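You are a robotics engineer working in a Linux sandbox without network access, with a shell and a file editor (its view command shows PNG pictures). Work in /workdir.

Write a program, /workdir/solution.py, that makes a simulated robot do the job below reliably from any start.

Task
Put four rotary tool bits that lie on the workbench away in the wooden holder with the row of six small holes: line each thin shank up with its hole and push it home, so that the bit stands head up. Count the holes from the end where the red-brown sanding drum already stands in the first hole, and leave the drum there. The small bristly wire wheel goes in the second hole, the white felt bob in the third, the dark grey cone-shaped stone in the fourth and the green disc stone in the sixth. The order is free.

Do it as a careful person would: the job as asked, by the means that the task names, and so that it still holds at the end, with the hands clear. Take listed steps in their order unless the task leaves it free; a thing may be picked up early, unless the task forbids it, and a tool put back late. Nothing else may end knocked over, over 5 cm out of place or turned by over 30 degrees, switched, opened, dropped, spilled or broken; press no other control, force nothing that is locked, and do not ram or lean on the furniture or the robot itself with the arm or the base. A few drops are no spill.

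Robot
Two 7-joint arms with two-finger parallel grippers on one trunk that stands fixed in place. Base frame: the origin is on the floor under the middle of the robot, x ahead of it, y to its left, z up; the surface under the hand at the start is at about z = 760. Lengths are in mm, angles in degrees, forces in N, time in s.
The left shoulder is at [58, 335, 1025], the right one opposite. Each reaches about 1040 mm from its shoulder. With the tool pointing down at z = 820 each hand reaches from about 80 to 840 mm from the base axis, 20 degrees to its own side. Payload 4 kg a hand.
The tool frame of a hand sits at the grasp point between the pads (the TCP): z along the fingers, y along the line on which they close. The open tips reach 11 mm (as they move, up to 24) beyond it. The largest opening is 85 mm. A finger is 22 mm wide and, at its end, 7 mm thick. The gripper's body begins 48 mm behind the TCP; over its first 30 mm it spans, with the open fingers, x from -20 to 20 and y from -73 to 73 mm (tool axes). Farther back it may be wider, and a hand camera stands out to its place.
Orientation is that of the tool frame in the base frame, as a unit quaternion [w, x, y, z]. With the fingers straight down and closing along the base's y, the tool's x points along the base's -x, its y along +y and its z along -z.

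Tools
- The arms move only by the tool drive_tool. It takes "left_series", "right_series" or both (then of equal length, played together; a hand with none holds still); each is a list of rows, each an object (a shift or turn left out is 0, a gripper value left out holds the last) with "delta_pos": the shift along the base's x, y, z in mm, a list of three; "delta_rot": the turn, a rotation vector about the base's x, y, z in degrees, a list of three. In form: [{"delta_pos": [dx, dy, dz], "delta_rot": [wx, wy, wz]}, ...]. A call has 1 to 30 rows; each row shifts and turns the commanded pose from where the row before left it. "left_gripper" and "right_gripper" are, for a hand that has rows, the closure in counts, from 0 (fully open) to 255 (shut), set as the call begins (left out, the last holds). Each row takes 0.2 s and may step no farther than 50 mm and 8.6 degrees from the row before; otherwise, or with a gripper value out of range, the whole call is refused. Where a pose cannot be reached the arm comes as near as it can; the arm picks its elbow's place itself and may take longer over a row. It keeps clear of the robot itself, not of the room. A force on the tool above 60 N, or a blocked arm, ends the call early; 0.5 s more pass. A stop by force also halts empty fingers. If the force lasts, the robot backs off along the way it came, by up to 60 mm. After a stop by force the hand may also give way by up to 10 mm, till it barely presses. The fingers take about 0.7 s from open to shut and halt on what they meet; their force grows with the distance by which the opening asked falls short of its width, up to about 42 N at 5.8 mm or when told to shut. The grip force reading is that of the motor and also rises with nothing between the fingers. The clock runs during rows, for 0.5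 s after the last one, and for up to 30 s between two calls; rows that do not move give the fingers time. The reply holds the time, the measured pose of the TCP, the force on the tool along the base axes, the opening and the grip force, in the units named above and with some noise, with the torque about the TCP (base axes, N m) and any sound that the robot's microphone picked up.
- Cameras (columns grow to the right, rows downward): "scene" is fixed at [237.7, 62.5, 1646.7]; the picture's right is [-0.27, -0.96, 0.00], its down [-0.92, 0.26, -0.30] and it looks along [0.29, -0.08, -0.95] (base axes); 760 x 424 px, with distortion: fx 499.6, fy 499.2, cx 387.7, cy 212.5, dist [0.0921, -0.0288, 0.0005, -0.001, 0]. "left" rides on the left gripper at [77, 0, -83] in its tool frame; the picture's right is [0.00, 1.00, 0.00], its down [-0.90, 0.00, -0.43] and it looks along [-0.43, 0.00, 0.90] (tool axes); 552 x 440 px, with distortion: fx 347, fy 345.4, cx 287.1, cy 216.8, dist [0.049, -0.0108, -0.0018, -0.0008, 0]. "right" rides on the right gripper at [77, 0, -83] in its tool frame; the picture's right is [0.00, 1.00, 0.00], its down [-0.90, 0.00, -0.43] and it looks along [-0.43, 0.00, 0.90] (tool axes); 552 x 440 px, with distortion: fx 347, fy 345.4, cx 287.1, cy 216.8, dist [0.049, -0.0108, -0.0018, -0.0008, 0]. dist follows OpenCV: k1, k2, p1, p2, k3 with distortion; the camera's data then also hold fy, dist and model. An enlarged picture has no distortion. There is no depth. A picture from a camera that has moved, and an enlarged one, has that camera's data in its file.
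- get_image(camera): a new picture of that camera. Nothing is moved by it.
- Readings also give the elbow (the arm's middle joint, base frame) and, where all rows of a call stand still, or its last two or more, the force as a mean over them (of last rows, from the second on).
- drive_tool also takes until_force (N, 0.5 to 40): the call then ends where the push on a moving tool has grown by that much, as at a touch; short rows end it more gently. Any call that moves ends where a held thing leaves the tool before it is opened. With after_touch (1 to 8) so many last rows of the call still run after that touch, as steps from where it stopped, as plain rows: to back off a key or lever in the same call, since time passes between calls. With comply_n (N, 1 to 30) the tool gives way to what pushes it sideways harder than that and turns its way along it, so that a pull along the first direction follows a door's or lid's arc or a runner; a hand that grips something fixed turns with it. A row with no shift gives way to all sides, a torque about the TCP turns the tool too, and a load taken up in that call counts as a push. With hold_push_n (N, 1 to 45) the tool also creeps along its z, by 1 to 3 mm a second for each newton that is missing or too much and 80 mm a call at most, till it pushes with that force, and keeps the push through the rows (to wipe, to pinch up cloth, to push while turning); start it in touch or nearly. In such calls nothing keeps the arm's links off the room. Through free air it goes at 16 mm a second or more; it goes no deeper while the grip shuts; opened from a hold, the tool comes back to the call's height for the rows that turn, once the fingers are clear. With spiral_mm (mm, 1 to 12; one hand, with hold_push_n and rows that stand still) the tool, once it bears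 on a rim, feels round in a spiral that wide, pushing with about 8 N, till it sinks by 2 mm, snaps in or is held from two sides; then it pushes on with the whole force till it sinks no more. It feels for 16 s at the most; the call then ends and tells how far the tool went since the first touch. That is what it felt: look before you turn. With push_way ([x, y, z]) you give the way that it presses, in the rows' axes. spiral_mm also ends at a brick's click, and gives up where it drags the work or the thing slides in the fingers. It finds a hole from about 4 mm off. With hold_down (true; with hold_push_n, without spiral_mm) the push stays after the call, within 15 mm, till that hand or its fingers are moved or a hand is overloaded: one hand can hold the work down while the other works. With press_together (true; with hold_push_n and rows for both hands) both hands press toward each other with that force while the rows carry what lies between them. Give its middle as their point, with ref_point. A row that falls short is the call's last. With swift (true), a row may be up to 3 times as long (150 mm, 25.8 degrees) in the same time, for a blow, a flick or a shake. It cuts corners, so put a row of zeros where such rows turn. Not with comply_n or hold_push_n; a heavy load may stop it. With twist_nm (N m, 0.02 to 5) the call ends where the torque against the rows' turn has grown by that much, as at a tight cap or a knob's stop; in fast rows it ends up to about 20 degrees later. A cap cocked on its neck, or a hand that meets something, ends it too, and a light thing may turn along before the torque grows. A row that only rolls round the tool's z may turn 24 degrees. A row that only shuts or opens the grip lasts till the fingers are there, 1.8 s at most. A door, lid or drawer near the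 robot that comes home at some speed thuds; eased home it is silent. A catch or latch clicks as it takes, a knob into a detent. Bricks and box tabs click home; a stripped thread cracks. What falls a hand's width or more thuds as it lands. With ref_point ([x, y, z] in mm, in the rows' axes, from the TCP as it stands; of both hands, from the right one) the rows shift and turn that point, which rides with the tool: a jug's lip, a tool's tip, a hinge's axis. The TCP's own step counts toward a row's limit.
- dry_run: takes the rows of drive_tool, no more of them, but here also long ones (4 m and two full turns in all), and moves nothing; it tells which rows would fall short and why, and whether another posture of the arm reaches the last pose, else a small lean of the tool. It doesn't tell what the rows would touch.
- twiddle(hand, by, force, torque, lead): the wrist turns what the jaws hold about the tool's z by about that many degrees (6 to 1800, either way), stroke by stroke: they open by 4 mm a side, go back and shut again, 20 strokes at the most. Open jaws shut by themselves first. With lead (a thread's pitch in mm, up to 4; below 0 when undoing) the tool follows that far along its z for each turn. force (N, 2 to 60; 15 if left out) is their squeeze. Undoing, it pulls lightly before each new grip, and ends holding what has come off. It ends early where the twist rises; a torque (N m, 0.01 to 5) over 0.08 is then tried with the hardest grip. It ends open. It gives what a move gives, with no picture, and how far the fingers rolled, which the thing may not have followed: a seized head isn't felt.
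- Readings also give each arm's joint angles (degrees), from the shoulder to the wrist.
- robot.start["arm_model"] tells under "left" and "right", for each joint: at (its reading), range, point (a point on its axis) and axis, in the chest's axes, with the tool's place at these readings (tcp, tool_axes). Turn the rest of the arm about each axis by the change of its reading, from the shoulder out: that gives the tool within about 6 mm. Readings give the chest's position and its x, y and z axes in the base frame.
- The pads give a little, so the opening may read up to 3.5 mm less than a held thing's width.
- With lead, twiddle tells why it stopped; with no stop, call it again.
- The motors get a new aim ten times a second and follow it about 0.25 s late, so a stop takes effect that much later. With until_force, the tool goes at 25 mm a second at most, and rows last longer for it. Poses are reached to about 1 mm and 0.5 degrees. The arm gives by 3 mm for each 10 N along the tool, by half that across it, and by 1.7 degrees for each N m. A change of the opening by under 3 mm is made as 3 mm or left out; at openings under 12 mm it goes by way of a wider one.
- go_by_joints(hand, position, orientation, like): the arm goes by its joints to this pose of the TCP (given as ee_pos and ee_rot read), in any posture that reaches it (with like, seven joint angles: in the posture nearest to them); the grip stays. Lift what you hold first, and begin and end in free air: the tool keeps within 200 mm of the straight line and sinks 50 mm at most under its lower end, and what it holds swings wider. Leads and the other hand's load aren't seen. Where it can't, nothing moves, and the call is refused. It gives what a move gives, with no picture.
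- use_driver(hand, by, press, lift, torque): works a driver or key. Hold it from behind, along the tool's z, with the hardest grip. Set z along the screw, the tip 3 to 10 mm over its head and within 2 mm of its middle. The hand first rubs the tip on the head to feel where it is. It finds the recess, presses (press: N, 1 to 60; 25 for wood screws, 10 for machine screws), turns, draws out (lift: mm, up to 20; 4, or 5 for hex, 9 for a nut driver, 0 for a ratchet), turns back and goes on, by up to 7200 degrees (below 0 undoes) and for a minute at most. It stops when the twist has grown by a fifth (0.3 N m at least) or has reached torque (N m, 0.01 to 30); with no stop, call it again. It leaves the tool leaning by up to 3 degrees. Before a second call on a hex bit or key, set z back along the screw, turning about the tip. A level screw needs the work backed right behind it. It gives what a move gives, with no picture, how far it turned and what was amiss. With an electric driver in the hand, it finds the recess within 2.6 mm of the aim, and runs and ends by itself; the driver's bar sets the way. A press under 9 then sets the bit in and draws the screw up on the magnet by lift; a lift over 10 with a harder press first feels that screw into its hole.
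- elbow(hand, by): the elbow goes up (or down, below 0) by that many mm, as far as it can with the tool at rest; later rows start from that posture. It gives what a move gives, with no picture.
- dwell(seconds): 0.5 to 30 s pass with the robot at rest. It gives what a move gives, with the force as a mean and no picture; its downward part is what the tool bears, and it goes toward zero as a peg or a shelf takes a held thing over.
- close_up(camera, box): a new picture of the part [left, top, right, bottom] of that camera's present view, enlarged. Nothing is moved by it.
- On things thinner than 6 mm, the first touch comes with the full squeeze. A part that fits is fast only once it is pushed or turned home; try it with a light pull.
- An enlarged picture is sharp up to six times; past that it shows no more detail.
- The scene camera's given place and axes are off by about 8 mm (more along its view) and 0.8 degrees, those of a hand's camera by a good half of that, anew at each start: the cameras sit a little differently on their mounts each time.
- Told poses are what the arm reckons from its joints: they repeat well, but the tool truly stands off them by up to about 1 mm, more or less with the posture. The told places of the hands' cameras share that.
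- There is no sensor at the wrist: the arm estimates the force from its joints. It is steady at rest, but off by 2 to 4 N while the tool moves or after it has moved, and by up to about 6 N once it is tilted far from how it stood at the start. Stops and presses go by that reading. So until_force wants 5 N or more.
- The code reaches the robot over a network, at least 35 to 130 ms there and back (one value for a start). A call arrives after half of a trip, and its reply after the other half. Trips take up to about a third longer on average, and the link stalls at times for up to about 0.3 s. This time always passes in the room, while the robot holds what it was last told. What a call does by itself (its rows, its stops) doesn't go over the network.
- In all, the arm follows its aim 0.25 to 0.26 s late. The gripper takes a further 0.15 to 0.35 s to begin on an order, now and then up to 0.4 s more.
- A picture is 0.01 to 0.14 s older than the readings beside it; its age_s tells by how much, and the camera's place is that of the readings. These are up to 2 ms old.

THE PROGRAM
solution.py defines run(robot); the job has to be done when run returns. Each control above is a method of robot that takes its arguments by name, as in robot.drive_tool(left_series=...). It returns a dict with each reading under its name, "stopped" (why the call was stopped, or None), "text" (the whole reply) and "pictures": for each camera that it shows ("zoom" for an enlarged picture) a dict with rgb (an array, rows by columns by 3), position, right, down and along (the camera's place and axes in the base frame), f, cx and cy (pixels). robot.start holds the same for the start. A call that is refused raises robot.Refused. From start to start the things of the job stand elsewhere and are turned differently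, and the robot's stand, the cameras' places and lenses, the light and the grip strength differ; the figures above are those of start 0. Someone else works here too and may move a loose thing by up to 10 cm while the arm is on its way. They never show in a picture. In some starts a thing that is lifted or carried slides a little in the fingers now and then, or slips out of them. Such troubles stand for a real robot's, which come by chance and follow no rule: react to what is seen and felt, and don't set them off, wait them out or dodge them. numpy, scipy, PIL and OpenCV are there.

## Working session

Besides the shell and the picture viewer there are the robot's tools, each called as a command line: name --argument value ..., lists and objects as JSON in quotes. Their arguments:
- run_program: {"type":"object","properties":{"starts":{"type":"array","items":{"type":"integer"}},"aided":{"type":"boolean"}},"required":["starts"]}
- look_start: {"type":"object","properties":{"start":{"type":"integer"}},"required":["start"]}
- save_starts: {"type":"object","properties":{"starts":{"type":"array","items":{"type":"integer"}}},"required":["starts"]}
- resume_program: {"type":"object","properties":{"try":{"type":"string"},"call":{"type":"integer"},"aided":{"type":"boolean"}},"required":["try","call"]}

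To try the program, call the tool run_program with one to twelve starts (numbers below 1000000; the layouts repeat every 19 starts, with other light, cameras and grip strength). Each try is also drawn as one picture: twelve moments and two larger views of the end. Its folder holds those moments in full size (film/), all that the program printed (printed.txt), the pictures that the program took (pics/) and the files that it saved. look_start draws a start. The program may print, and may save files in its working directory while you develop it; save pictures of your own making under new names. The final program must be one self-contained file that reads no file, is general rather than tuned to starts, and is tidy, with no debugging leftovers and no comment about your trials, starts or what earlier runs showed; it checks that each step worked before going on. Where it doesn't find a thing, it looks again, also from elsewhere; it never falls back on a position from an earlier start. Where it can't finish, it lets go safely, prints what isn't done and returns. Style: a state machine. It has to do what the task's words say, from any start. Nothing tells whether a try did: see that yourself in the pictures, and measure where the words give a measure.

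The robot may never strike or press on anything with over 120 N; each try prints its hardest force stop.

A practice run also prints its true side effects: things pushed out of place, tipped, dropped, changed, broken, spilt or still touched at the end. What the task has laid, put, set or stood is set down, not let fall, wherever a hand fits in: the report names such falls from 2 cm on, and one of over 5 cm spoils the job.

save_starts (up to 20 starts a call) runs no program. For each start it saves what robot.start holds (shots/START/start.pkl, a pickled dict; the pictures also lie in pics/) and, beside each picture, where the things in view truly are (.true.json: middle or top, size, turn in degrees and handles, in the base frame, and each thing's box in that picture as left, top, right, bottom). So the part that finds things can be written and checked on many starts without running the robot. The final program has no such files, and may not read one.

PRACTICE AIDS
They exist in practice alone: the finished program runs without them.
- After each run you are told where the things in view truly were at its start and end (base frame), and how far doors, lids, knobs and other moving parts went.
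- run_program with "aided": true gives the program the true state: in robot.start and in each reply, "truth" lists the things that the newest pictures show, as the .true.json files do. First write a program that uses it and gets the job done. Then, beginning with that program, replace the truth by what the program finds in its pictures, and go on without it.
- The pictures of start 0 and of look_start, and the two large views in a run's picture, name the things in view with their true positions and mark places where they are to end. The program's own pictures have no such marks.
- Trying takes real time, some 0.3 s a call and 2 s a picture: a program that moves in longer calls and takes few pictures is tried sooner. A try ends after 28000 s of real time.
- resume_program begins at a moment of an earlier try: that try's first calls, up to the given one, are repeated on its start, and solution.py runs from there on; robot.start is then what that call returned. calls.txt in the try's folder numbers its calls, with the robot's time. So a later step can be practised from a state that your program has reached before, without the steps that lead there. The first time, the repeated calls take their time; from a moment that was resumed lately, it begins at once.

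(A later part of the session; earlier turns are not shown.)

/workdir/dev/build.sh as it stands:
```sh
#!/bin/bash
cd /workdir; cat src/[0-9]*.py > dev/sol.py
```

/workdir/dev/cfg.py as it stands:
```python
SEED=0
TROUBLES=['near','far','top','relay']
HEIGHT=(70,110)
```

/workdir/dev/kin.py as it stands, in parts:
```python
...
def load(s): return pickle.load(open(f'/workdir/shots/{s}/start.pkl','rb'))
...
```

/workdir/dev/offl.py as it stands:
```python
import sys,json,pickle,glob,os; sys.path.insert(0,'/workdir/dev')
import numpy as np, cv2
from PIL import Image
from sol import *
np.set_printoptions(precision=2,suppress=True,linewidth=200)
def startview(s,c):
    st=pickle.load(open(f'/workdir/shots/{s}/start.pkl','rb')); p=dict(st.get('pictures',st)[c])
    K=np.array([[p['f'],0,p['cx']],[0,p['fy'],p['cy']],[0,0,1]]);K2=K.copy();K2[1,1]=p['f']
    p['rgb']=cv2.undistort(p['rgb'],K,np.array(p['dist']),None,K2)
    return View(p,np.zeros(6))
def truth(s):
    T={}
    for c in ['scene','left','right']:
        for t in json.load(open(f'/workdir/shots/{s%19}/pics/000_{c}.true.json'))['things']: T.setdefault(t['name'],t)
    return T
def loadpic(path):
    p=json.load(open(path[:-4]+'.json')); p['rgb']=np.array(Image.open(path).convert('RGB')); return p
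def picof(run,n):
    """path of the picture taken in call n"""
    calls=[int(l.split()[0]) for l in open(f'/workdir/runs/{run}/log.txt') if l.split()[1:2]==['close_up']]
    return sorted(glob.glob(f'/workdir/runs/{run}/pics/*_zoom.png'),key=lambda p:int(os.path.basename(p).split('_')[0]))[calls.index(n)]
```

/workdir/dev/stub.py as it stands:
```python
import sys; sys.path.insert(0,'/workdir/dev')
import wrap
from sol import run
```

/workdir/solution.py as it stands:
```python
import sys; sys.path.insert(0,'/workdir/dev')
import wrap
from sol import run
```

```bash
cd /workdir; sed -i "s/^TROUBLES=.*/TROUBLES=[]/" dev/cfg.py; bash dev/build.sh; cd dev; time python t7.py 2>&1 | tail -85 | cut -c1-150
```

```text
0 wire wheel left [-180.   90.] [-0.  0. 17.] ins [90. 90.] room 13.7 [([-175.0, 120.0], 27, 24), ([-120.0, 146.0], 24, 28)] 1.2s
0 felt bob right [-90. 115.] [ 4.  -0.  21.2] ins [90. 25.] room 3.7 [([120.0, 146.0], 32, 39), ([170.0, 130.0], 16, 10)] 1.0s
0 cone stone right [  0. 100.] [ 4.    0.   17.99] ins [90. 19.] room 8.9 [([120.0, 146.0], 31, 38), ([155.0, 130.0], 14, 15)] 0.9s
0 disc stone right [  0. 100.] [ 4.  0. 17.] ins [90. 24.] room 2.6 [([120.0, 146.0], 30, 35), ([150.0, 130.0], 13, 14)] 0.8s
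1 wire wheel left [-150.   90.] [-0.  0. 17.] ins [90. 90.] room 13.7 [([-120.0, 146.0], 22, 24), ([-60.0, 120.0], 21, 23)] 1.5s
1 felt bob right [-90. 115.] [ 4.  -0.  21.2] ins [90. 25.] room 3.7 [([60.0, 120.0], 26, 22), ([120.0, 146.0], 21, 27)] 0.9s
1 cone stone right [  0. 100.] [ 4.    0.   17.99] ins [90. 19.] room 8.9 [([60.0, 120.0], 24, 23), ([120.0, 146.0], 21, 25)] 0.9s
1 disc stone right [  0. 100.] [ 4.  0. 17.] ins [90. 24.] room 2.6 [([60.0, 120.0], 18, 22), ([120.0, 146.0], 23, 23)] 0.8s
2 wire wheel left [-180.   90.] [-0.  0. 17.] ins [90. 90.] room 13.7 [([-175.0, 120.0], 24, 22), ([-120.0, 146.0], 26, 30)] 1.3s
2 felt bob right [-90. 115.] [ 4.  -0.  21.2] ins [90. 25.] room 3.7 [([120.0, 146.0], 30, 37), ([170.0, 130.0], 17, 11)] 1.0s
2 cone stone right [  0. 100.] [ 4.    0.   17.99] ins [90. 19.] room 8.9 [([120.0, 146.0], 30, 36), ([170.0, 130.0], 17, 12)] 0.9s
2 disc stone right [  0. 100.] [ 4.  0. 17.] ins [90. 24.] room 2.6 [([120.0, 146.0], 28, 33), ([165.0, 146.0], 22, 11)] 0.8s
3 wire wheel left [-150.   90.] [-0.  0. 17.] ins [90. 90.] room 13.7 [([-175.0, 120.0], 24, 24), ([-120.0, 146.0], 25, 24)] 1.3s
3 felt bob right [-90. 115.] [ 4.  -0.  21.2] ins [90. 25.] room 3.7 [([60.0, 120.0], 28, 16), ([120.0, 146.0], 23, 35)] 1.0s
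3 cone stone right [  0. 100.] [ 4.    0.   17.99] ins [90. 19.] room 8.9 [([60.0, 120.0], 28, 18), ([120.0, 146.0], 22, 32)] 1.0s
3 disc stone right [  0. 100.] [ 4.  0. 17.] ins [90. 24.] room 2.6 [([60.0, 120.0], 26, 21), ([120.0, 146.0], 21, 27)] 0.8s
4 wire wheel left [-180.   90.] [-0.  0. 17.] ins [90. 90.] room 13.7 [([-120.0, 146.0], 22, 24), ([-60.0, 120.0], 21, 23)] 1.6s
4 felt bob right [-90. 115.] [ 4.  -0.  21.2] ins [90. 25.] room 3.7 [([60.0, 130.0], 20, 11), ([120.0, 146.0], 20, 26)] 1.1s
4 cone stone right [  0. 100.] [ 4.    0.   17.99] ins [90. 19.] room 8.9 [([60.0, 120.0], 25, 23), ([120.0, 146.0], 21, 25)] 1.0s
4 disc stone right [  0. 100.] [ 4.  0. 17.] ins [90. 24.] room 2.6 [([60.0, 120.0], 18, 23), ([120.0, 146.0], 23, 23)] 1.0s
5 wire wheel left [150.  90.] [-0.  0. 17.] ins [90. 90.] room 13.7 [([-175.0, 120.0], 24, 24), ([-120.0, 146.0], 25, 24)] 1.3s
5 felt bob right [-90. 115.] [ 4.  -0.  21.2] ins [90. 25.] room 3.7 [([60.0, 120.0], 30, 17), ([120.0, 146.0], 22, 34)] 1.0s
5 cone stone right [  0. 100.] [ 4.    0.   17.99] ins [90. 19.] room 8.9 [([60.0, 130.0], 21, 6), ([120.0, 146.0], 21, 31)] 1.0s
5 disc stone right [  0. 100.] [ 4.  0. 17.] ins [90. 24.] room 2.6 [([60.0, 130.0], 21, 11), ([120.0, 130.0], 23, 30)] 0.9s
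6 wire wheel left [-150.   90.] [-0.  0. 17.] ins [90. 90.] room 13.7 [([-120.0, 146.0], 24, 23), ([-60.0, 120.0], 16, 22)] 1.3s
6 felt bob right [-90. 115.] [ 4.  -0.  21.2] ins [90. 25.] room 3.7 [([60.0, 120.0], 27, 19), ([120.0, 146.0], 22, 31)] 1.0s
6 cone stone right [  0. 100.] [ 4.    0.   17.99] ins [90. 19.] room 8.9 [([60.0, 120.0], 26, 20), ([120.0, 146.0], 21, 28)] 0.9s
6 disc stone right [  0. 100.] [ 4.  0. 17.] ins [90. 24.] room 2.6 [([60.0, 120.0], 22, 23), ([120.0, 146.0], 22, 25)] 0.8s
7 wire wheel left [-150.   90.] [-0.  0. 17.] ins [90. 90.] room 13.7 [([-120.0, 146.0], 24, 23), ([-60.0, 120.0], 15, 22)] 1.3s
7 felt bob right [-90. 115.] [ 4.  -0.  21.2] ins [90. 25.] room 3.7 [([60.0, 120.0], 28, 19), ([120.0, 146.0], 21, 30)] 0.9s
7 cone stone right [  0. 100.] [ 4.    0.   17.99] ins [90. 19.] room 8.9 [([60.0, 120.0], 27, 21), ([120.0, 146.0], 21, 28)] 0.8s
7 disc stone right [  0. 100.] [ 4.  0. 17.] ins [90. 24.] room 2.6 [([60.0, 120.0], 23, 23), ([120.0, 146.0], 21, 25)] 0.8s
8 wire wheel left [150.  90.] [-0.  0. 17.] ins [90. 90.] room 13.7 [([-175.0, 120.0], 24, 24), ([-120.0, 146.0], 25, 23)] 1.0s
8 felt bob right [-90. 115.] [ 4.  -0.  21.2] ins [90. 25.] room 3.7 [([60.0, 120.0], 28, 15), ([120.0, 146.0], 23, 35)] 0.9s
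8 cone stone right [  0. 100.] [ 4.    0.   17.99] ins [90. 19.] room 8.9 [([60.0, 120.0], 28, 18), ([120.0, 146.0], 22, 32)] 0.9s
8 disc stone right [  0. 100.] [ 4.  0. 17.] ins [90. 24.] room 2.6 [([60.0, 120.0], 26, 21), ([120.0, 146.0], 21, 27)] 0.9s
9 wire wheel right [-180.   90.] [-0.  0. 17.] ins [90. 90.] room 13.7 [([140.0, 120.0], 11, 16), ([-175.0, 120.0], 20, 12)] 1.6s
9 felt bob right [-90. 115.] [ 4.  -0.  21.2] ins [90. 25.] room 3.7 [([60.0, 130.0], 30, 16), ([120.0, 120.0], 20, 28)] 0.9s
9 cone stone right [  0. 100.] [ 4.    0.   17.99] ins [100.  19.] room 8.9 [([60.0, 130.0], 31, 19), ([120.0, 120.0], 19, 27)] 1.2s
9 disc stone right [  0. 100.] [ 4.  0. 17.] ins [100.  24.] room 2.6 [([60.0, 146.0], 21, 9), ([120.0, 130.0], 20, 22)] 1.0s
10 wire wheel right [-180.   90.] [-0.  0. 17.] ins [90. 90.] room 13.7 [([140.0, 120.0], 11, 15), ([-175.0, 120.0], 20, 12)] 1.8s
10 felt bob right [-90. 115.] [ 4.  -0.  21.2] ins [90. 25.] room 3.7 [([60.0, 130.0], 30, 16), ([120.0, 120.0], 20, 28)] 1.0s
10 cone stone right [  0. 100.] [ 4.    0.   17.99] ins [100.  19.] room 8.9 [([60.0, 130.0], 31, 19), ([120.0, 120.0], 19, 27)] 1.2s
10 disc stone right [  0. 100.] [ 4.  0. 17.] ins [100.  24.] room 2.6 [([60.0, 146.0], 22, 10), ([120.0, 130.0], 20, 22)] 1.0s
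11 wire wheel left [-180.   90.] [-0.  0. 17.] ins [90. 90.] room 13.7 [([-175.0, 120.0], 24, 24), ([-120.0, 146.0], 25, 24)] 1.4s
11 felt bob right [-90. 115.] [ 4.  -0.  21.2] ins [90. 25.] room 3.7 [([60.0, 120.0], 29, 16), ([120.0, 146.0], 23, 35)] 1.1s
11 cone stone right [  0. 100.] [ 4.    0.   17.99] ins [90. 19.] room 8.9 [([60.0, 120.0], 28, 18), ([120.0, 146.0], 22, 32)] 1.2s
11 disc stone right [  0. 100.] [ 4.  0. 17.] ins [90. 24.] room 2.6 [([60.0, 120.0], 26, 22), ([120.0, 146.0], 21, 27)] 1.0s
12 wire wheel left [-150.   90.] [-0.  0. 17.] ins [90. 90.] room 13.7 [([-175.0, 120.0], 22, 20), ([-120.0, 146.0], 28, 32)] 1.4s
12 felt bob right [-90. 115.] [ 4.  -0.  21.2] ins [90. 25.] room 3.7 [([120.0, 146.0], 30, 35), ([170.0, 146.0], 19, 8)] 1.1s
12 cone stone right [  0. 100.] [ 4.    0.   17.99] ins [90. 19.] room 8.9 [([120.0, 146.0], 29, 33), ([165.0, 146.0], 20, 9)] 1.1s
12 disc stone right [  0. 100.] [ 4.  0. 17.] ins [90. 24.] room 2.6 [([120.0, 146.0], 26, 31), ([150.0, 146.0], 22, 13)] 0.9s
13 wire wheel left [-180.   90.] [-0.  0. 17.] ins [90. 90.] room 13.7 [([-120.0, 146.0], 24, 23), ([-60.0, 120.0], 15, 21)] 1.6s
13 felt bob right [-90. 115.] [ 4.  -0.  21.2] ins [90. 25.] room 3.7 [([60.0, 130.0], 21, 7), ([120.0, 146.0], 21, 30)] 1.1s
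13 cone stone right [  0. 100.] [ 4.    0.   17.99] ins [90. 19.] room 8.9 [([60.0, 130.0], 20, 9), ([120.0, 146.0], 20, 28)] 1.1s
13 disc stone right [  0. 100.] [ 4.  0. 17.] ins [90. 24.] room 2.6 [([60.0, 120.0], 24, 24), ([120.0, 146.0], 21, 24)] 0.9s
14 wire wheel left [-150.   90.] [-0.  0. 17.] ins [90. 90.] room 13.7 [([-175.0, 120.0], 24, 22), ([-120.0, 146.0], 26, 30)] 1.2s
14 felt bob right [-90. 115.] [ 4.  -0.  21.2] ins [90. 25.] room 3.7 [([120.0, 146.0], 30, 37), ([170.0, 130.0], 17, 11)] 1.2s
14 cone stone right [  0. 100.] [ 4.    0.   17.99] ins [90. 19.] room 8.9 [([120.0, 146.0], 30, 36), ([170.0, 130.0], 17, 12)] 1.0s
14 disc stone right [  0. 100.] [ 4.  0. 17.] ins [90. 24.] room 2.6 [([120.0, 146.0], 28, 33), ([165.0, 146.0], 22, 11)] 0.9s
15 wire wheel left [-150.   90.] [-0.  0. 17.] ins [90. 90.] room 13.7 [([-175.0, 120.0], 22, 20), ([-120.0, 146.0], 28, 32)] 1.3s
15 felt bob right [-90. 115.] [ 4.  -0.  21.2] ins [90. 25.] room 3.7 [([120.0, 146.0], 30, 35), ([170.0, 146.0], 19, 8)] 1.2s
15 cone stone right [  0. 100.] [ 4.    0.   17.99] ins [90. 19.] room 8.9 [([120.0, 146.0], 29, 33), ([165.0, 146.0], 20, 9)] 1.0s
15 disc stone right [  0. 100.] [ 4.  0. 17.] ins [90. 24.] room 2.6 [([120.0, 146.0], 26, 31), ([150.0, 146.0], 21, 13)] 0.9s
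16 wire wheel left [-150.   90.] [-0.  0. 17.] ins [90. 90.] room 13.7 [([-120.0, 130.0], 18, 22), ([-60.0, 146.0], 24, 14)] 1.7s
16 felt bob right [-90. 115.] [ 4.  -0.  21.2] ins [90. 25.] room 3.7 [([60.0, 130.0], 29, 16), ([120.0, 120.0], 20, 28)] 1.1s
16 cone stone right [  0. 100.] [ 4.    0.   17.99] ins [100.  19.] room 8.9 [([60.0, 130.0], 31, 18), ([120.0, 120.0], 19, 27)] 1.2s
16 disc stone right [  0. 100.] [ 4.  0. 17.] ins [100.  24.] room 2.6 [([60.0, 146.0], 21, 9), ([120.0, 130.0], 20, 22)] 1.1s
17 wire wheel left [-150.   90.] [-0.  0. 17.] ins [90. 90.] room 13.7 [([-120.0, 146.0], 19, 15), ([-60.0, 146.0], 23, 17)] 1.6s
17 felt bob right [-90. 115.] [ 4.  -0.  21.2] ins [90. 25.] room 3.7 [([60.0, 130.0], 27, 12), ([120.0, 120.0], 22, 30)] 1.0s
17 cone stone right [  0. 100.] [ 4.    0.   17.99] ins [100.  19.] room 8.9 [([60.0, 130.0], 29, 15), ([120.0, 120.0], 21, 29)] 1.2s
17 disc stone right [  0. 100.] [ 4.  0. 17.] ins [100.  24.] room 2.6 [([60.0, 146.0], 19, 5), ([120.0, 120.0], 19, 26)] 1.1s
18 wire wheel left [150.  90.] [-0.  0. 17.] ins [90. 90.] room 13.7 [([-120.0, 146.0], 19, 15), ([-60.0, 146.0], 24, 17)] 1.3s
18 felt bob right [-90. 115.] [ 4.  -0.  21.2] ins [90. 25.] room 3.7 [([60.0, 130.0], 27, 12), ([120.0, 120.0], 22, 30)] 1.1s
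18 cone stone right [  0. 100.] [ 4.    0.   17.99] ins [100.  19.] room 8.9 [([60.0, 130.0], 29, 15), ([120.0, 120.0], 21, 29)] 1.1s
18 disc stone right [  0. 100.] [ 4.  0. 17.] ins [100.  24.] room 2.6 [([60.0, 146.0], 19, 5), ([120.0, 120.0], 19, 26)] 1.2s
real	1m24.414s
user	1m23.774s
sys	0m0.159s
```

```bash
cd /workdir; bash dev/build.sh; cp dev/sol.py solution.py; python -c "import solution"; wc solution.py
```

```text
 1634  8201 75792 solution.py
```

run_program --starts '[41,48]'

```text
start 41: the program ran to its end; ended at 645 s after 403 calls; force stops 0; side effects: none; picture: runs/022_start41/film.png
truly, at the start (base frame, mm): wire brush wheel middle [353.0, 324.0, 779.0], turned -56.0 degrees; bit holder second hole top [590.0, 148.0, 765.0], turned -90.0 degrees; felt polishing bob middle [470.0, 120.0, 766.0], turned 0.0 degrees; bit holder third hole top [590.0, 116.0, 765.0], turned -90.0 degrees; cone grinding stone middle [505.0, 0.0, 765.0], turned -90.0 degrees; bit holder fourth hole top [590.0, 84.0, 765.0], turned -90.0 degrees; disc grinding stone middle [548.0, -120.0, 766.0], turned -90.0 degrees; bit holder sixth hole top [590.0, 20.0, 765.0], turned -90.0 degrees; sanding drum middle [590.0, 180.0, 786.0], turned -90.0 degrees; bit holder middle [590.0, 100.0, 771.0], turned -90.0 degrees; wood scrap middle [655.0, -220.0, 769.0], turned -70.0 degrees; rotary tool power switch middle [762.0, 6.0, 815.0], slid to 0.0 (shut 0.0, open 13.0); rotary tool speed dial middle [754.0, 39.0, 816.0], turned to 120.0 degrees (shut 0.0, open 180.0); depth guide thumb screw middle [789.0, -102.0, 819.0], turned to 0.0 degrees (shut 0.0, open 180.0); shaft lock button middle [782.0, -74.0, 806.0], slid to -0.0 (shut 0.0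, open 3.0); rotary tool middle [763.0, 3.0, 786.0], turned -166.0 degrees
truly, at the end (base frame, mm): wire brush wheel middle [590.0, 148.0, 784.0], turned 165.0 degrees; bit holder second hole top [590.0, 148.0, 765.0], turned -90.0 degrees; felt polishing bob middle [590.0, 116.0, 785.0], turned 169.0 degrees; bit holder third hole top [590.0, 116.0, 765.0], turned -90.0 degrees; cone grinding stone middle [590.0, 84.0, 790.0], turned -13.0 degrees; bit holder fourth hole top [590.0, 84.0, 765.0], turned -90.0 degrees; disc grinding stone middle [590.0, 21.0, 784.0], turned -27.0 degrees; bit holder sixth hole top [590.0, 20.0, 765.0], turned -90.0 degrees; drill bit middle [521.0, -410.0, 761.0], turned -90.0 degrees; pencil middle [430.0, -500.0, 764.0], turned -90.0 degrees; engraving burr middle [479.0, -400.0, 762.0], turned -90.0 degrees; g clamp screw bar middle [643.0, -534.0, 771.0], turned to 0.0 degrees (shut 0.0, open -200.0); g clamp pad middle [643.0, -609.0, 771.0], slid to 0.0 (shut -39.0, open 39.0); pine offcut middle [660.0, -360.0, 769.0], turned -87.0 degrees; g clamp middle [672.0, -608.0, 771.0], turned -90.0 degrees; rotary tool cord middle [726.0, 447.0, 767.0]
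truly, parts that move: rotary tool power switch slides from 0 (shut) to 13 (open) mm: 0 at the start, 0 to 0 on the way, 0 at the end; rotary tool speed dial turns from 0 (shut) to 180 (open) degrees: 120 at the start, 120 to 120 on the way, 120 at the end; depth guide thumb screw turns from 0 (shut) to 180 (open) degrees: 0 at the start, 0 to 0 on the way, 0 at the end; shaft lock button slides from 0 (shut) to 3 (open) mm: -0 at the start, -0 to -0 on the way, -0 at the end; g clamp screw bar turns from 0 (shut) to -200 (open) degrees: 0 at the start, 0 to 0 on the way, 0 at the end; g clamp pad slides from -39 (shut) to 39 (open) mm: 0 at the start, 0 to 0 on the way, 0 at the end; depth guide bell slides from 0 (shut) to 12 (open) mm: -0 at the start, -0 to -0 on the way, -0 at the end
carry: the right arm did not get to its goal
carry: the right arm did not get to its goal
carry: the right arm did not get to its goal
the wire wheel stands in hole 2
the felt bob stands in hole 3
the cone stone stands in hole 4
the disc stone stands in hole 6

start 48: the program ran to its end; ended at 427 s after 290 calls; force stops 0; side effects: none; picture: runs/022_start48/film.png
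truly, at the start (base frame, mm): wire brush wheel middle [307.0, 189.0, 779.0], turned -156.0 degrees; bit holder second hole top [540.0, 98.0, 765.0], turned -90.0 degrees; felt polishing bob middle [420.0, 70.0, 766.0], turned 0.0 degrees; bit holder third hole top [540.0, 66.0, 765.0], turned -90.0 degrees; cone grinding stone middle [455.0, -50.0, 765.0], turned -90.0 degrees; bit holder fourth hole top [540.0, 34.0, 765.0], turned -90.0 degrees; disc grinding stone middle [498.0, -170.0, 766.0], turned -90.0 degrees; bit holder sixth hole top [540.0, -30.0, 765.0], turned -90.0 degrees; sanding drum middle [540.0, 130.0, 786.0], turned -90.0 degrees; bit holder middle [540.0, 50.0, 771.0], turned -90.0 degrees; wood scrap middle [605.0, -270.0, 769.0], turned -70.0 degrees; rotary tool cord middle [676.0, 398.0, 767.0]; rotary tool power switch middle [712.0, -44.0, 815.0], slid to 0.0 (shut 0.0, open 13.0); depth guide thumb screw middle [739.0, -152.0, 819.0], turned to 0.0 degrees (shut 0.0, open 180.0); rotary tool speed dial middle [704.0, -11.0, 816.0], turned to 120.0 degrees (shut 0.0, open 180.0); shaft lock button middle [732.0, -124.0, 806.0], slid to -0.0 (shut 0.0, open 3.0)
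truly, at the end (base frame, mm): wire brush wheel middle [540.0, 97.0, 785.0], turned 114.0 degrees; bit holder second hole top [540.0, 98.0, 765.0], turned -90.0 degrees; felt polishing bob middle [540.0, 66.0, 785.0], turned 175.0 degrees; bit holder third hole top [540.0, 66.0, 765.0], turned -90.0 degrees; cone grinding stone middle [539.0, 33.0, 790.0], turned 14.0 degrees; bit holder fourth hole top [540.0, 34.0, 765.0], turned -90.0 degrees; disc grinding stone middle [539.0, -29.0, 784.0], turned 18.0 degrees; bit holder sixth hole top [540.0, -30.0, 765.0], turned -90.0 degrees; drill bit middle [471.0, -460.0, 761.0], turned -90.0 degrees; engraving burr middle [429.0, -450.0, 762.0], turned -90.0 degrees; pine offcut middle [610.0, -410.0, 769.0], turned -87.0 degrees; g clamp screw bar middle [593.0, -584.0, 771.0], turned to 0.0 degrees (shut 0.0, open -200.0); pencil middle [380.0, -550.0, 764.0], turned -90.0 degrees; rotary tool cord middle [676.0, 398.0, 767.0]; g clamp pad middle [593.0, -659.0, 771.0], slid to 0.0 (shut -39.0, open 39.0); g clamp middle [622.0, -658.0, 771.0], turned -90.0 degrees
truly, parts that move: rotary tool power switch slides from 0 (shut) to 13 (open) mm: 0 at the start, 0 to 0 on the way, 0 at the end; depth guide thumb screw turns from 0 (shut) to 180 (open) degrees: 0 at the start, 0 to 0 on the way, 0 at the end; rotary tool speed dial turns from 0 (shut) to 180 (open) degrees: 120 at the start, 120 to 120 on the way, 120 at the end; shaft lock button slides from 0 (shut) to 3 (open) mm: -0 at the start, -0 to -0 on the way, -0 at the end; g clamp screw bar turns from 0 (shut) to -200 (open) degrees: 0 at the start, 0 to 0 on the way, 0 at the end; g clamp pad slides from -39 (shut) to 39 (open) mm: 0 at the start, 0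 to 0 on the way, 0 at the end; depth guide bell slides from 0 (shut) to 12 (open) mm: -0 at the start, -0 to -0 on the way, -0 at the end
the wire wheel stands in hole 2
the felt bob stands in hole 3
the cone stone stands in hole 4
the disc stone stands in hole 6
```

```bash
cd /workdir; cp dev/stub.py solution.py; cat runs/022_start41/calls.txt | sed -n 1,140p | cut -c1-160
```

```text
1 1.3 s drive_tool
2 2.2 s drive_tool
3 2.4 s dry_run
4 7.8 s drive_tool
5 15.2 s go_by_joints
6 15.3 s dry_run
7 20.2 s drive_tool
8 20.3 s close_up
9 20.6 s dry_run
10 23.2 s drive_tool
11 24.4 s drive_tool
12 24.6 s close_up
13 25.8 s drive_tool
14 25.9 s dry_run
15 28.6 s drive_tool
16 29.9 s elbow
17 30.0 s close_up
18 30.4 s dry_run
19 32.4 s drive_tool
20 35.5 s elbow
21 36.7 s drive_tool
22 36.9 s close_up
23 38.1 s drive_tool
24 38.2 s dry_run
25 44.8 s drive_tool
26 45.0 s close_up
27 45.3 s dry_run
28 48.3 s drive_tool
29 48.4 s close_up
30 48.8 s dry_run
31 52.9 s drive_tool
32 53.1 s dry_run
33 56.1 s drive_tool
34 57.4 s drive_tool
35 57.5 s close_up
36 58.8 s drive_tool
37 58.9 s dry_run
38 61.6 s drive_tool
39 61.7 s close_up
40 62.1 s dry_run
41 66.0 s drive_tool
42 68.4 s elbow
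43 69.7 s drive_tool
44 69.9 s close_up
45 71.1 s drive_tool
46 71.2 s dry_run
47 72.9 s drive_tool
48 74.1 s drive_tool
49 74.3 s close_up
50 75.5 s drive_tool
51 75.7 s dry_run
52 78.5 s drive_tool
53 78.6 s close_up
54 79.0 s dry_run
55 81.9 s drive_tool
56 82.0 s close_up
57 82.3 s close_up
58 83.1 s close_up
59 83.8 s close_up
60 84.0 s close_up
61 84.7 s close_up
62 84.9 s close_up
63 85.0 s close_up
64 85.2 s close_up
65 85.4 s close_up
66 85.6 s close_up
67 85.8 s dry_run
68 92.2 s drive_tool
69 92.3 s close_up
70 92.6 s close_up
71 92.7 s close_up
72 92.9 s close_up
73 93.1 s close_up
74 93.3 s close_up
75 93.5 s close_up
76 94.2 s dry_run
77 95.8 s drive_tool
78 97.2 s drive_tool
79 97.3 s close_up
80 97.5 s close_up
81 98.9 s drive_tool
82 99.1 s dry_run
83 102.0 s drive_tool
84 103.0 s drive_tool
85 103.2 s close_up
86 106.3 s drive_tool
87 106.4 s dry_run
88 109.3 s drive_tool
89 109.5 s close_up
90 111.0 s drive_tool
91 112.2 s drive_tool
92 114.9 s drive_tool
93 116.7 s drive_tool
94 118.2 s drive_tool
95 119.8 s drive_tool
96 121.0 s drive_tool
97 121.1 s dry_run
98 121.3 s dry_run
99 127.9 s drive_tool
100 129.2 s drive_tool
101 129.3 s dry_run
102 136.1 s drive_tool
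103 137.2 s elbow
104 139.2 s drive_tool
105 141.1 s drive_tool
106 141.3 s dry_run
107 147.1 s drive_tool
108 147.3 s dry_run
109 150.5 s drive_tool
110 150.7 s dry_run
111 154.6 s drive_tool
112 157.5 s elbow
113 157.7 s close_up
114 158.7 s dry_run
115 162.8 s drive_tool
116 162.9 s dry_run
117 165.6 s drive_tool
118 165.7 s dry_run
119 173.9 s drive_tool
120 175.0 s elbow
121 176.7 s drive_tool
122 178.5 s drive_tool
123 178.7 s dry_run
124 184.7 s drive_tool
125 184.9 s dry_run
126 187.5 s drive_tool
127 187.7 s dry_run
128 192.3 s drive_tool
129 194.7 s elbow
130 194.9 s close_up
131 195.9 s dry_run
132 200.5 s drive_tool
133 200.7 s dry_run
134 204.3 s drive_tool
135 204.5 s dry_run
136 210.4 s drive_tool
137 211.8 s elbow
138 213.7 s drive_tool
139 215.5 s drive_tool
140 215.7 s dry_run
```

run_program --starts '[41]'

```text
start 41: the program ran to its end; ended at 643 s after 408 calls; force stops 0; side effects: none; picture: runs/023_start41/film.png
truly, at the start (base frame, mm): wire brush wheel middle [353.0, 324.0, 779.0], turned -56.0 degrees; bit holder second hole top [590.0, 148.0, 765.0], turned -90.0 degrees; felt polishing bob middle [470.0, 120.0, 766.0], turned 0.0 degrees; bit holder third hole top [590.0, 116.0, 765.0], turned -90.0 degrees; cone grinding stone middle [505.0, 0.0, 765.0], turned -90.0 degrees; bit holder fourth hole top [590.0, 84.0, 765.0], turned -90.0 degrees; disc grinding stone middle [548.0, -120.0, 766.0], turned -90.0 degrees; bit holder sixth hole top [590.0, 20.0, 765.0], turned -90.0 degrees; sanding drum middle [590.0, 180.0, 786.0], turned -90.0 degrees; bit holder middle [590.0, 100.0, 771.0], turned -90.0 degrees; wood scrap middle [655.0, -220.0, 769.0], turned -70.0 degrees; rotary tool power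 switch middle [762.0, 6.0, 815.0], slid to 0.0 (shut 0.0, open 13.0); rotary tool speed dial middle [754.0, 39.0, 816.0], turned to 120.0 degrees (shut 0.0, open 180.0); depth guide thumb screw middle [789.0, -102.0, 819.0], turned to 0.0 degrees (shut 0.0, open 180.0); shaft lock button middle [782.0, -74.0, 806.0], slid to -0.0 (shut 0.0, open 3.0); rotary tool middle [763.0, 3.0, 786.0], turned -166.0 degrees
truly, at the end (base frame, mm): wire brush wheel middle [590.0, 148.0, 784.0], turned 170.0 degrees; bit holder second hole top [590.0, 148.0, 765.0], turned -90.0 degrees; felt polishing bob middle [590.0, 115.0, 785.0], turned 167.0 degrees; bit holder third hole top [590.0, 116.0, 765.0], turned -90.0 degrees; cone grinding stone middle [590.0, 84.0, 790.0], turned -17.0 degrees; bit holder fourth hole top [590.0, 84.0, 765.0], turned -90.0 degrees; disc grinding stone middle [591.0, 20.0, 784.0], turned -2.0 degrees; bit holder sixth hole top [590.0, 20.0, 765.0], turned -90.0 degrees; drill bit middle [521.0, -410.0, 761.0], turned -90.0 degrees; pencil middle [430.0, -500.0, 764.0], turned -90.0 degrees; engraving burr middle [479.0, -400.0, 762.0], turned -90.0 degrees; g clamp screw bar middle [643.0, -534.0, 771.0], turned to 0.0 degrees (shut 0.0, open -200.0); g clamp pad middle [643.0, -609.0, 771.0], slid to 0.0 (shut -39.0, open 39.0); pine offcut middle [660.0, -360.0, 769.0], turned -87.0 degrees; g clamp middle [672.0, -608.0, 771.0], turned -90.0 degrees; rotary tool cord middle [726.0, 447.0, 767.0]
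truly, parts that move: rotary tool power switch slides from 0 (shut) to 13 (open) mm: 0 at the start, 0 to 0 on the way, 0 at the end; rotary tool speed dial turns from 0 (shut) to 180 (open) degrees: 120 at the start, 120 to 120 on the way, 120 at the end; depth guide thumb screw turns from 0 (shut) to 180 (open) degrees: 0 at the start, 0 to 0 on the way, 0 at the end; shaft lock button slides from 0 (shut) to 3 (open) mm: -0 at the start, -0 to -0 on the way, -0 at the end; g clamp screw bar turns from 0 (shut) to -200 (open) degrees: 0 at the start, 0 to 0 on the way, 0 at the end; g clamp pad slides from -39 (shut) to 39 (open) mm: 0 at the start, 0 to 0 on the way, 0 at the end; depth guide bell slides from 0 (shut) to 12 (open) mm: -0 at the start, -0 to -0 on the way, -0 at the end
carry: the right arm did not get to its goal
carry: the right arm did not get to its goal
carry: the right arm did not get to its goal
the wire wheel stands in hole 2
the felt bob stands in hole 3
the cone stone stands in hole 4
the disc stone stands in hole 6
```

```bash
cd /workdir; grep -n "== take" runs/023_start41/log.txt | head -3; awk '/== take/{c++} c==1' runs/023_start41/log.txt | grep -v close_up | head -70 | cut -c1-220
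```

```text
82:== take wire wheel grip [353.05 324.61 814.98] [-150.   90.] 90.2043883289261
161:== take wire wheel grip [394.54 100.87 787.51] [  3. 105.] 90.27109720363178
222:== take felt bob grip [469.82  99.74 787.88] [-90. 115.] 90.27109720363178
== take wire wheel grip [353.05 324.61 814.98] [-150.   90.] 90.2043883289261
89 t107.5 drive l 1 {} [330.  357.  885.6] [138.  86.] gap 85.2 F [ 0.6 -0.4 -2.3] J [-58  37 -81 127  45  61 172]  
91 t110.6 drive l 11 {} [353.6 324.5 895.3] [-150.   90.] gap 85.2 F [ 0.7 -0.4 -2.1] J [-49  24 -65 125  29  48 116]  
  offset [0.02 0.01 0.  ] 0.91 0.02
93 t112.3 drive l 1 {'left_gripper': 162} [353.5 324.5 895.2] [-150.   90.] gap 30.8 F [ 0.7 -0.4 -2. ] J [-49  24 -65 125  29  48 116]  
94 t113.5 drive l 3 {} [352.9 324.6 859.9] [-150.   90.] gap 30.8 F [ 0.  -1.7 -1.3] J [-43  28 -58 128  36  42 110]  
95 t116.2 drive l 10 {'until_force': 6.0} [353.1 325.1 820.1] [-150.   90.] gap 30.8 F [ 0.1 -0.1 -0.9] J [-36  32 -49 131  44  35 102]  
96 t118.0 drive l 6 {'until_force': 6.0} [353.4 324.9 815.7] [-150.   90.] gap 30.8 F [ 0.  -0.6 -1. ] J [-35  32 -48 132  45  34 102]  
97 t119.5 drive l 1 {'left_gripper': 255} [353.1 324.8 814.9] [-150.   90.] gap 18.8 F [ 0.1 -0.2 -0.7] J [-35  32 -48 132  46  34 101]  
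98 t121.1 drive l 5 {} [353.4 324.5 845.3] [-150.   90.] gap 18.8 F [ 0.  -0.9 -1.7] J [-40  29 -55 130  39  39 108]  
== carry wire wheel 
99 t122.2 drive l 2 {} [352.8 324.8 885.6] [-150.   90.] gap 18.8 F [ 0.1 -1.7 -1.3] J [-48  25 -63 126  31  46 115]  
100 dry left hand would fall short: row 13, 14, 15 (row 13: joint 6, 7 at its end (1 is at the shoulder); short by 15.0 mm and 6.0 degrees; another posture of the arm reaches the last pose)
102 t129.2 drive l 30 {} [580.9 153.8 899.8] [82. 90.] gap 18.8 F [ 1.5  0.  -0.4] J [ 22  40   7  77  -5  64 -97]  
103 t130.3 drive l 2 {} [589.1 148.6 901.1] [90. 90.] gap 18.8 F [-0.8 -1.1 -0.7] J [  24   41    9   75   -6   65 -104]  
105 t137.0 drive r 26 {} [475.8  15.7 917.9] [-175.  119.] gap 85.2 F [-1.3  0.1  2.5] J [  99   63   95  107  -70   59 -164]  
106 t138.1 elbow r 0 {'hand': 'right', 'by': 300.0} [476.1  15.3 918. ] [-175.  119.] gap 85.2 F [-0.3  1.4  1.6] J [  99   59   91  107  -67   54 -166]  
107 t140.1 drive r 7 {} [477.2 105.8 872.8] [-175.  119.] gap 85.2 F [-1.9  0.8  1.7] J [  97   86  109   95  -87   79 -175]  
## carry: the right arm did not get to its goal
== recover wire wheel 
108 t141.9 drive r 6 {} [477.  -14.9 932.6] [-175.  119.] gap 85.2 F [-0.5  1.2  1.2] J [  94   77  114  110  -82   81 -154]  
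110 t147.9 drive r 26 {} [ 509.5 -480.2 1010.7] [ 0. 85.] gap 85.2 F [-1.9  0.8  0.9] J [ 22  31  66  89 -33  76  48]  
== replan wire wheel 
112 t151.5 drive l 13 {} [519.2 429.9 885.4] [ 0. 85.] gap 18.8 F [ 1.4 -1.8 -1.6] J [-24  30 -15 101   9  46   4]  
114 t155.5 drive r 16 {} [536.6 102.7 937.4] [ 0. 82.] gap 85.2 F [-0.3  0.7  0.8] J [ 69  56  63  58 -45  81 -20]  
115 t157.9 elbow r 0 {'hand': 'right', 'by': 300.0} [536.8 102.2 938.3] [ 0. 82.] gap 85.2 F [0.2 0.5 0.3] J [ 52  47  17  57  -7  71 -39]  
  holder Holder(first_hole=array([589.47, 180.27, 782.48]), direction=-89.77349227047316) [0.63]
118 t162.9 drive r 16 {} [ 509.  -480.2 1010. ] [ 0. 85.] gap 85.2 F [-0.6  0.4 -1.4] J [ -4  21  23  88 -11  68  29]  
== carry wire wheel 
120 t165.7 drive l 10 {} [589.4 148.  900.4] [70. 90.] gap 18.8 F [ 0.  -1.1 -1.9] J [ 24  41   9  74  -7  65 -84]  
122 t173.6 drive r 27 {} [481.   17.4 940.5] [-175.  131.] gap 85.2 F [-1.1  1.7  1.6] J [  99   86  119  113  -89   77 -159]  
123 t174.5 elbow r 0 {'hand': 'right', 'by': 300.0} [481.3  17.1 940.4] [-175.  131.] gap 85.2 F [-1.1  1.8  1.9] J [  99   86  119  113  -89   77 -158]  
124 t176.1 drive r 7 {} [481.5 102.2 896.8] [-175.  131.] gap 85.2 F [-0.7 -0.4  1.8] J [ 100   95  119  101  -93   79 -176]  
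## carry: the right arm did not get to its goal
== recover wire wheel 
125 t178.0 drive r 6 {} [480.8 -18.4 957.1] [-175.  131.] gap 85.2 F [0.3 1.9 1.1] J [  96   86  124  117  -90   83 -152]  
127 t184.2 drive r 27 {} [ 509.8 -481.2 1009.3] [ 0. 85.] gap 85.2 F [-0.9  1.1  0.5] J [ 21  31  66  89 -33  76  49]  
== replan wire wheel 
129 t187.0 drive l 10 {} [518.6 430.  885.4] [ 0. 85.] gap 18.8 F [ 0.3 -1.9 -1.4] J [-21  29 -11 101   6  46   7]  
131 t191.2 drive r 16 {} [536.8 102.4 937.3] [ 0. 82.] gap 85.2 F [-1.1  0.2  0.7] J [ 69  56  64  58 -46  81 -19]  
132 t193.5 elbow r 0 {'hand': 'right', 'by': 300.0} [537.  101.9 937.5] [ 0. 82.] gap 85.2 F [-1.7 -0.2  0.5] J [ 54  47  22  58 -11  71 -36]  
  holder Holder(first_hole=array([589.68, 180.4 , 782.48]), direction=-89.72784653809262) [0.63]
135 t198.7 drive r 16 {} [ 510.  -481.1 1008.8] [ 0. 85.] gap 85.2 F [-1.6  2.6  0.5] J [ -1  22  27  89 -13  68  31]  
== carry wire wheel 
137 t202.5 drive l 15 {} [589.1 148.6 901. ] [110.  90.] gap 18.5 F [ 0.6  0.4 -1.7] J [  29   41   18   75  -13   66 -119]  
139 t208.6 drive r 26 {} [487.4  -3.4 939.4] [-165.  130.] gap 85.2 F [-1.  -0.4  2.5] J [  96   35   67  119  -65   14 -149]  
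140 t210.2 elbow r 0 {'hand': 'right', 'by': 300.0} [487.3  -3.  939.4] [-165.  130.] gap 85.2 F [-1.3  1.1  1.7] J [  92   32   60  119  -52   10 -162]  
141 t212.1 drive r 7 {} [486.4 100.8 887.8] [-165.  130.] gap 85.2 F [-0.8  0.3  2.2] J [  95   49   60  106  -57   17 -172]  
## carry: the right arm did not get to its goal
== recover wire wheel 
142 t213.9 drive r 6 {} [486.4 -19.8 948. ] [-165.  130.] gap 85.2 F [-0.5  2.3  1.7] J [  95   32   67  121  -64   13 -148]  
144 t220.1 drive r 26 {} [ 509.4 -480.1 1010.1] [ 0. 85.] gap 85.2 F [-2.1  1.8  0.8] J [  0  22  28  88 -13  69  31]  
== replan wire wheel 
146 t223.9 drive l 15 {} [519.6 429.9 885.5] [ 0. 85.] gap 18.5 F [ 0.4 -2.3 -0.8] J [-21  29 -11 101   6  46   7]  
148 t227.9 drive r 16 {} [537.8 102.2 937.7] [ 0. 82.] gap 85.2 F [-0.7  1.1  0.2] J [ 54  47  21  57 -10  72 -37]  
  holder Holder(first_hole=array([589.76, 180.6 , 782.48]), direction=-89.72890279636822) [0.64]
== set_down wire wheel 
151 t230.2 drive l 2 {} [519.5 430.1 885.2] [ 0. 85.] gap 18.5 F [ 0.8 -2.5 -1.3] J [-21  29 -11 101   6  46   7]  
153 t232.0 drive r 5 {} [421.  102.3 996.8] [ 0. 82.] gap 85.2 F [-0.7  0.9  0.9] J [ 67  34  24  71  -7  71 -45]  
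156 t236.4 drive r 16 {} [ 509.4 -480.2 1009.6] [ 0. 85.] gap 85.2 F [-0.1  1.1  0.4] J [  5  23  36  88 -16  69  34]  
158 t239.2 drive l 10 {} [417.5 100.  885.1] [  0. 125.] gap 18.5 F [ 0.9  1.  -0.6] J [ 16  50 -15  73  -5  90 -27]  
159 t245.9 drive l 30 {'until_force': 6.0} [418.2 100.1 805.3] [  0. 125.] gap 18.5 F [-0.1 -0.7 -2.2] J [ 16  56 -15  75  -3  81 -26] stopped in row 30 (left hand): the force on the tool changed by as much as was asked;
160 t247.2 drive l 1 {'left_gripper': 162} [418.3 100.  805.4] [  0. 125.] gap 31.2 F [ 0.  -0.7 -2.2] J [ 16  56 -15  75  -3  81 -26]  
161 t248.8 drive l 5 {} [417.3 100.1 835.4] [  0. 125.] gap 31.2 F [ 0.8  1.1 -2.4] J [ 15  54 -15  75  -3  84 -27]  
162 t249.9 drive l 2 {} [417.  100.5 885.1] [  0. 125.] gap 31.2 F [ 1.9 -1.1 -2. ] J [ 15  50 -16  73  -4  90 -28]  
163 t251.5 drive l 1 {'left_gripper': 0} [417.8 100.1 884.9] [  0. 125.] gap 85.2 F [ 3.  -1.1 -1.8] J [ 15  50 -16  73  -4  90 -28]  
== find wire wheel 
165 t256.6 drive l 21 {} [395.7  86.3 900.9] [-130.   92.] gap 85.2 F [ 0.2 -2.  -1.8] J [  6  32 -46 104  30  57  65]  
  fit wire wheel 1 [391.24  96.56 782.04] az 2 el 15 ['0.72 0.73']
169 t260.1 drive l 9 {} [365.3 102.9 890.1] [166.  97.] gap 85.2 F [ 0.6 -0.4 -0.4] J [ -6  33 -63 117  45  51 112]  
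```

```bash
cd /workdir; for d in runs/020_start11 runs/020_start12 runs/020_start14 runs/020_start16 runs/019*; do echo $d; awk '/== carry/{c++} /== push_home/{if(c==1) exit} c==1' $d/log.txt | grep " r " | head -8 | cut -c1-160; done; python - <<E
import pickle
s=pickle.load(open('/workdir/shots/0/start.pkl','rb'))
print(s['arm_model']['right']['range'],s['arm_model']['left']['range'])
E
```

```text
runs/020_start11
86 t113.5 drive r 22 {} [527.2 -65.6 972.9] [-120.  145.] gap 85.2 F [ 2.5 -0.8 -0.2] J [-38  46 -71 122 -37  -3 -90]  
87 t115.5 drive r 7 {} [528.7  55.6 911.7] [-120.  145.] gap 85.2 F [ 3.5 -2.1 -0.6] J [-16  60 -68 118 -37 -26 -91]  
93 t122.8 drive r 10 {} [639.6  45.1 861.6] [-60. 120.] gap 85.2 F [-1.2  0.3  0.9] J [ 15  70 -23  30  -8  85 -83]  
runs/020_start12
128 t127.7 drive r 26 {} [535.  -80.3 914.5] [-175.  119.] gap 85.2 F [-0.9  0.8  0.5] J [  76   35   59  111  -44   26 -169]  
129 t128.8 elbow r 0 {'hand': 'right', 'by': 300.0} [535.1 -80.4 914.7] [-175.  119.] gap 85.2 F [-1.2  0.   0.3] J [  74   33   55  111  -38   24 -173]  
130 t130.7 drive r 7 {} [534.5  39.6 855.1] [-175.  119.] gap 85.2 F [-0.3 -1.2  0.4] J [  86   56   68   99  -61   38 -173]  
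136 t138.5 drive r 9 {} [589.6 -39.6 908.6] [-120.  145.] gap 85.2 F [-0.7 -2.1  0.3] J [  42   46   48  115 -111   70  -46]  
runs/020_start14
148 t175.4 drive r 26 {} [529.1 -35.5 922.7] [-175.  120.] gap 85.3 F [-2.2 -0.6  1.4] J [  83   40   66  107  -45   32 -173]  
149 t176.4 elbow r 0 {'hand': 'right', 'by': 300.0} [529.2 -36.1 922.2] [-175.  119.] gap 85.3 F [-1.7  0.   1. ] J [  82   39   64  107  -43   31 -175]  
150 t178.4 drive r 7 {} [529.6  84.7 861.4] [-175.  119.] gap 85.3 F [-2.6 -2.   1. ] J [  91   68   83   92  -70   53 -176]  
156 t185.9 drive r 9 {} [588.9   2.4 912.1] [-120.  146.] gap 85.3 F [-2.6 -2.   2.1] J [  60   63   76  114 -121   90  -63]  
runs/020_start16
88 t111.5 drive r 20 {} [ 490.9 -115.5  942.6] [-120.  130.] gap 85.3 F [-0.1 -0.6  3.4] J [ -31   28  -51  121  -33   14 -101]  
89 t113.5 drive r 7 {} [490.4   5.4 881.8] [-120.  130.] gap 85.3 F [ 0.5 -3.   2.6] J [  -4   38  -43  119  -38   -5 -105]  
95 t120.4 drive r 9 {} [595.8   6.8 912.1] [-60. 145.] gap 85.3 F [ 0.9 -4.8  0.9] J [ -4  72 -49  45  -8  83 -79]  
100 t124.9 drive r 9 {} [490.3   5.  882.1] [-120.  131.] gap 85.3 F [-1.2 -2.3  2.6] J [ -6  39 -46 119 -46  -6 -96]  
runs/019_start3
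99 t126.1 drive r 25 {} [480.1  16.9 918.8] [-175.  120.] gap 85.1 F [ 0.4 -0.2 -0.3] J [-108  -31 -145  104    3   26  138]  
100 t128.1 drive r 7 {} [481.  136.6 858.2] [-175.  120.] gap 85.1 F [-0.8 -0.2 -1.1] J [-104  -47 -147   86   -1   32  130]  
106 t134.7 drive r 9 {} [538.5  55.9 909.9] [-120.  145.] gap 85.1 F [-1.4  1.1  0.1] J [-154  -36 -174  117   59  -40  149]  
runs/019_start5
111 t136.8 drive r 25 {} [472.6  24.7 920.7] [-175.  120.] gap 85.1 F [ 1.9 -0.4 -1.3] J [ 14  45 -64 102  78  67  77]  
112 t138.8 drive r 7 {} [472.1 143.3 860.4] [-175.  119.] gap 85.1 F [ 0.1 -1.1  0.3] J [ 32  57 -56  85  82  70  75]  
118 t145.6 drive r 9 {} [527.1  50.8 908.7] [-120.  145.] gap 85.1 F [ 0.7  0.  -0.8] J [-16  57 -65 118 149  23  82]  
runs/019_start6
157 t140.2 drive r 25 {} [ 538.8 -113.4  967.1] [-120.  146.] gap 85.1 F [ 1.4 -0.8  1. ] J [-45  47 -69 120 -39   4 -82]  
158 t142.1 drive r 7 {} [538.2   7.6 906.1] [-120.  146.] gap 85.1 F [ 1.2 -1.5  0.1] J [-24  62 -71 120 -39 -23 -82]  
164 t149.2 drive r 10 {} [644.8   3.2 853.8] [-60. 119.] gap 85.1 F [-0.1 -1.3  1.7] J [ 11  68 -21  36 -10  83 -79]  
runs/019_start7
102 t137.9 drive r 25 {} [ 535.8 -123.4  975. ] [-120.  146.] gap 85.1 F [-1.8 -2.2  0.6] J [ 18  25  28 122 -92  59 -44]  
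103 t139.4 elbow r 0 {'hand': 'right', 'by': 300.0} [ 535.8 -123.5  975.4] [-120.  146.] gap 85.1 F [-0.7 -0.2  1.3] J [  4  24   9 122 -91  51 -43]  
104 t141.4 drive r 7 {} [535.3  -3.7 915.6] [-120.  146.] gap 85.1 F [-1.5 -0.4  0.3] J [  20   33    4  122 -118   42  -28]  
110 t148.7 drive r 10 {} [650.7  -2.  867.2] [-60. 120.] gap 85.1 F [-1.1 -1.   1.9] J [ 20  67  17  34 -43  91 -69]  
runs/019_start8
113 t136.9 drive r 28 {} [476.   20.1 974.8] [-175.  145.] gap 85.3 F [-1.8  3.1  1.6] J [ 22  43 -63 117 102  82  50]  
114 t138.9 drive r 7 {} [474.9 140.4 915.6] [-175.  145.] gap 85.3 F [-1.5  3.4  1.7] J [ 38  57 -56  98 106  86  52]  
120 t145.7 drive r 8 {} [530.7  48.5 915. ] [-120.  146.] gap 85.3 F [-1.4  3.  -1.3] J [-16  57 -66 118 147  22  84]  
runs/019_start9
95 t126.9 drive r 23 {} [ 485.5 -120.3  939.1] [-120.  130.] gap 85.3 F [-2.  -1.1  1.1] J [ 137  -32  115  125   -3   11 -127]  
96 t129.8 elbow r 0 {'hand': 'right', 'by': 300.0} [ 485.6 -120.   939.3] [-120.  130.] gap 85.3 F [-1.7 -2.2  0.2] J [156 -21 146 125 -60  24 -72]  
97 t131.8 drive r 7 {} [485.   -0.1 880.1] [-120.  131.] gap 85.3 F [ 0.1 -1.7  0.5] J [161 -47 118 123 -68 -17 -69]  
103 t139.2 drive r 9 {} [595.6   1.3 907.9] [-60. 145.] gap 85.3 F [-2.  -2.5 -0.1] J [174 -71 136  48 -12  84 -75]  
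[[-175.0, 175.0], [-126.0, 126.0], [-175.0, 175.0], [2.0, 145.0], [-175.0, 175.0], [-117.0, 117.0], [-175.0, 175.0]] [[-175.0, 175.0], [-126.0, 126.0], [-175.0, 175.0], [2.0, 145.0], [-175.0, 175.0], [-117.0, 117.0], [-175.0, 175.0]]
```

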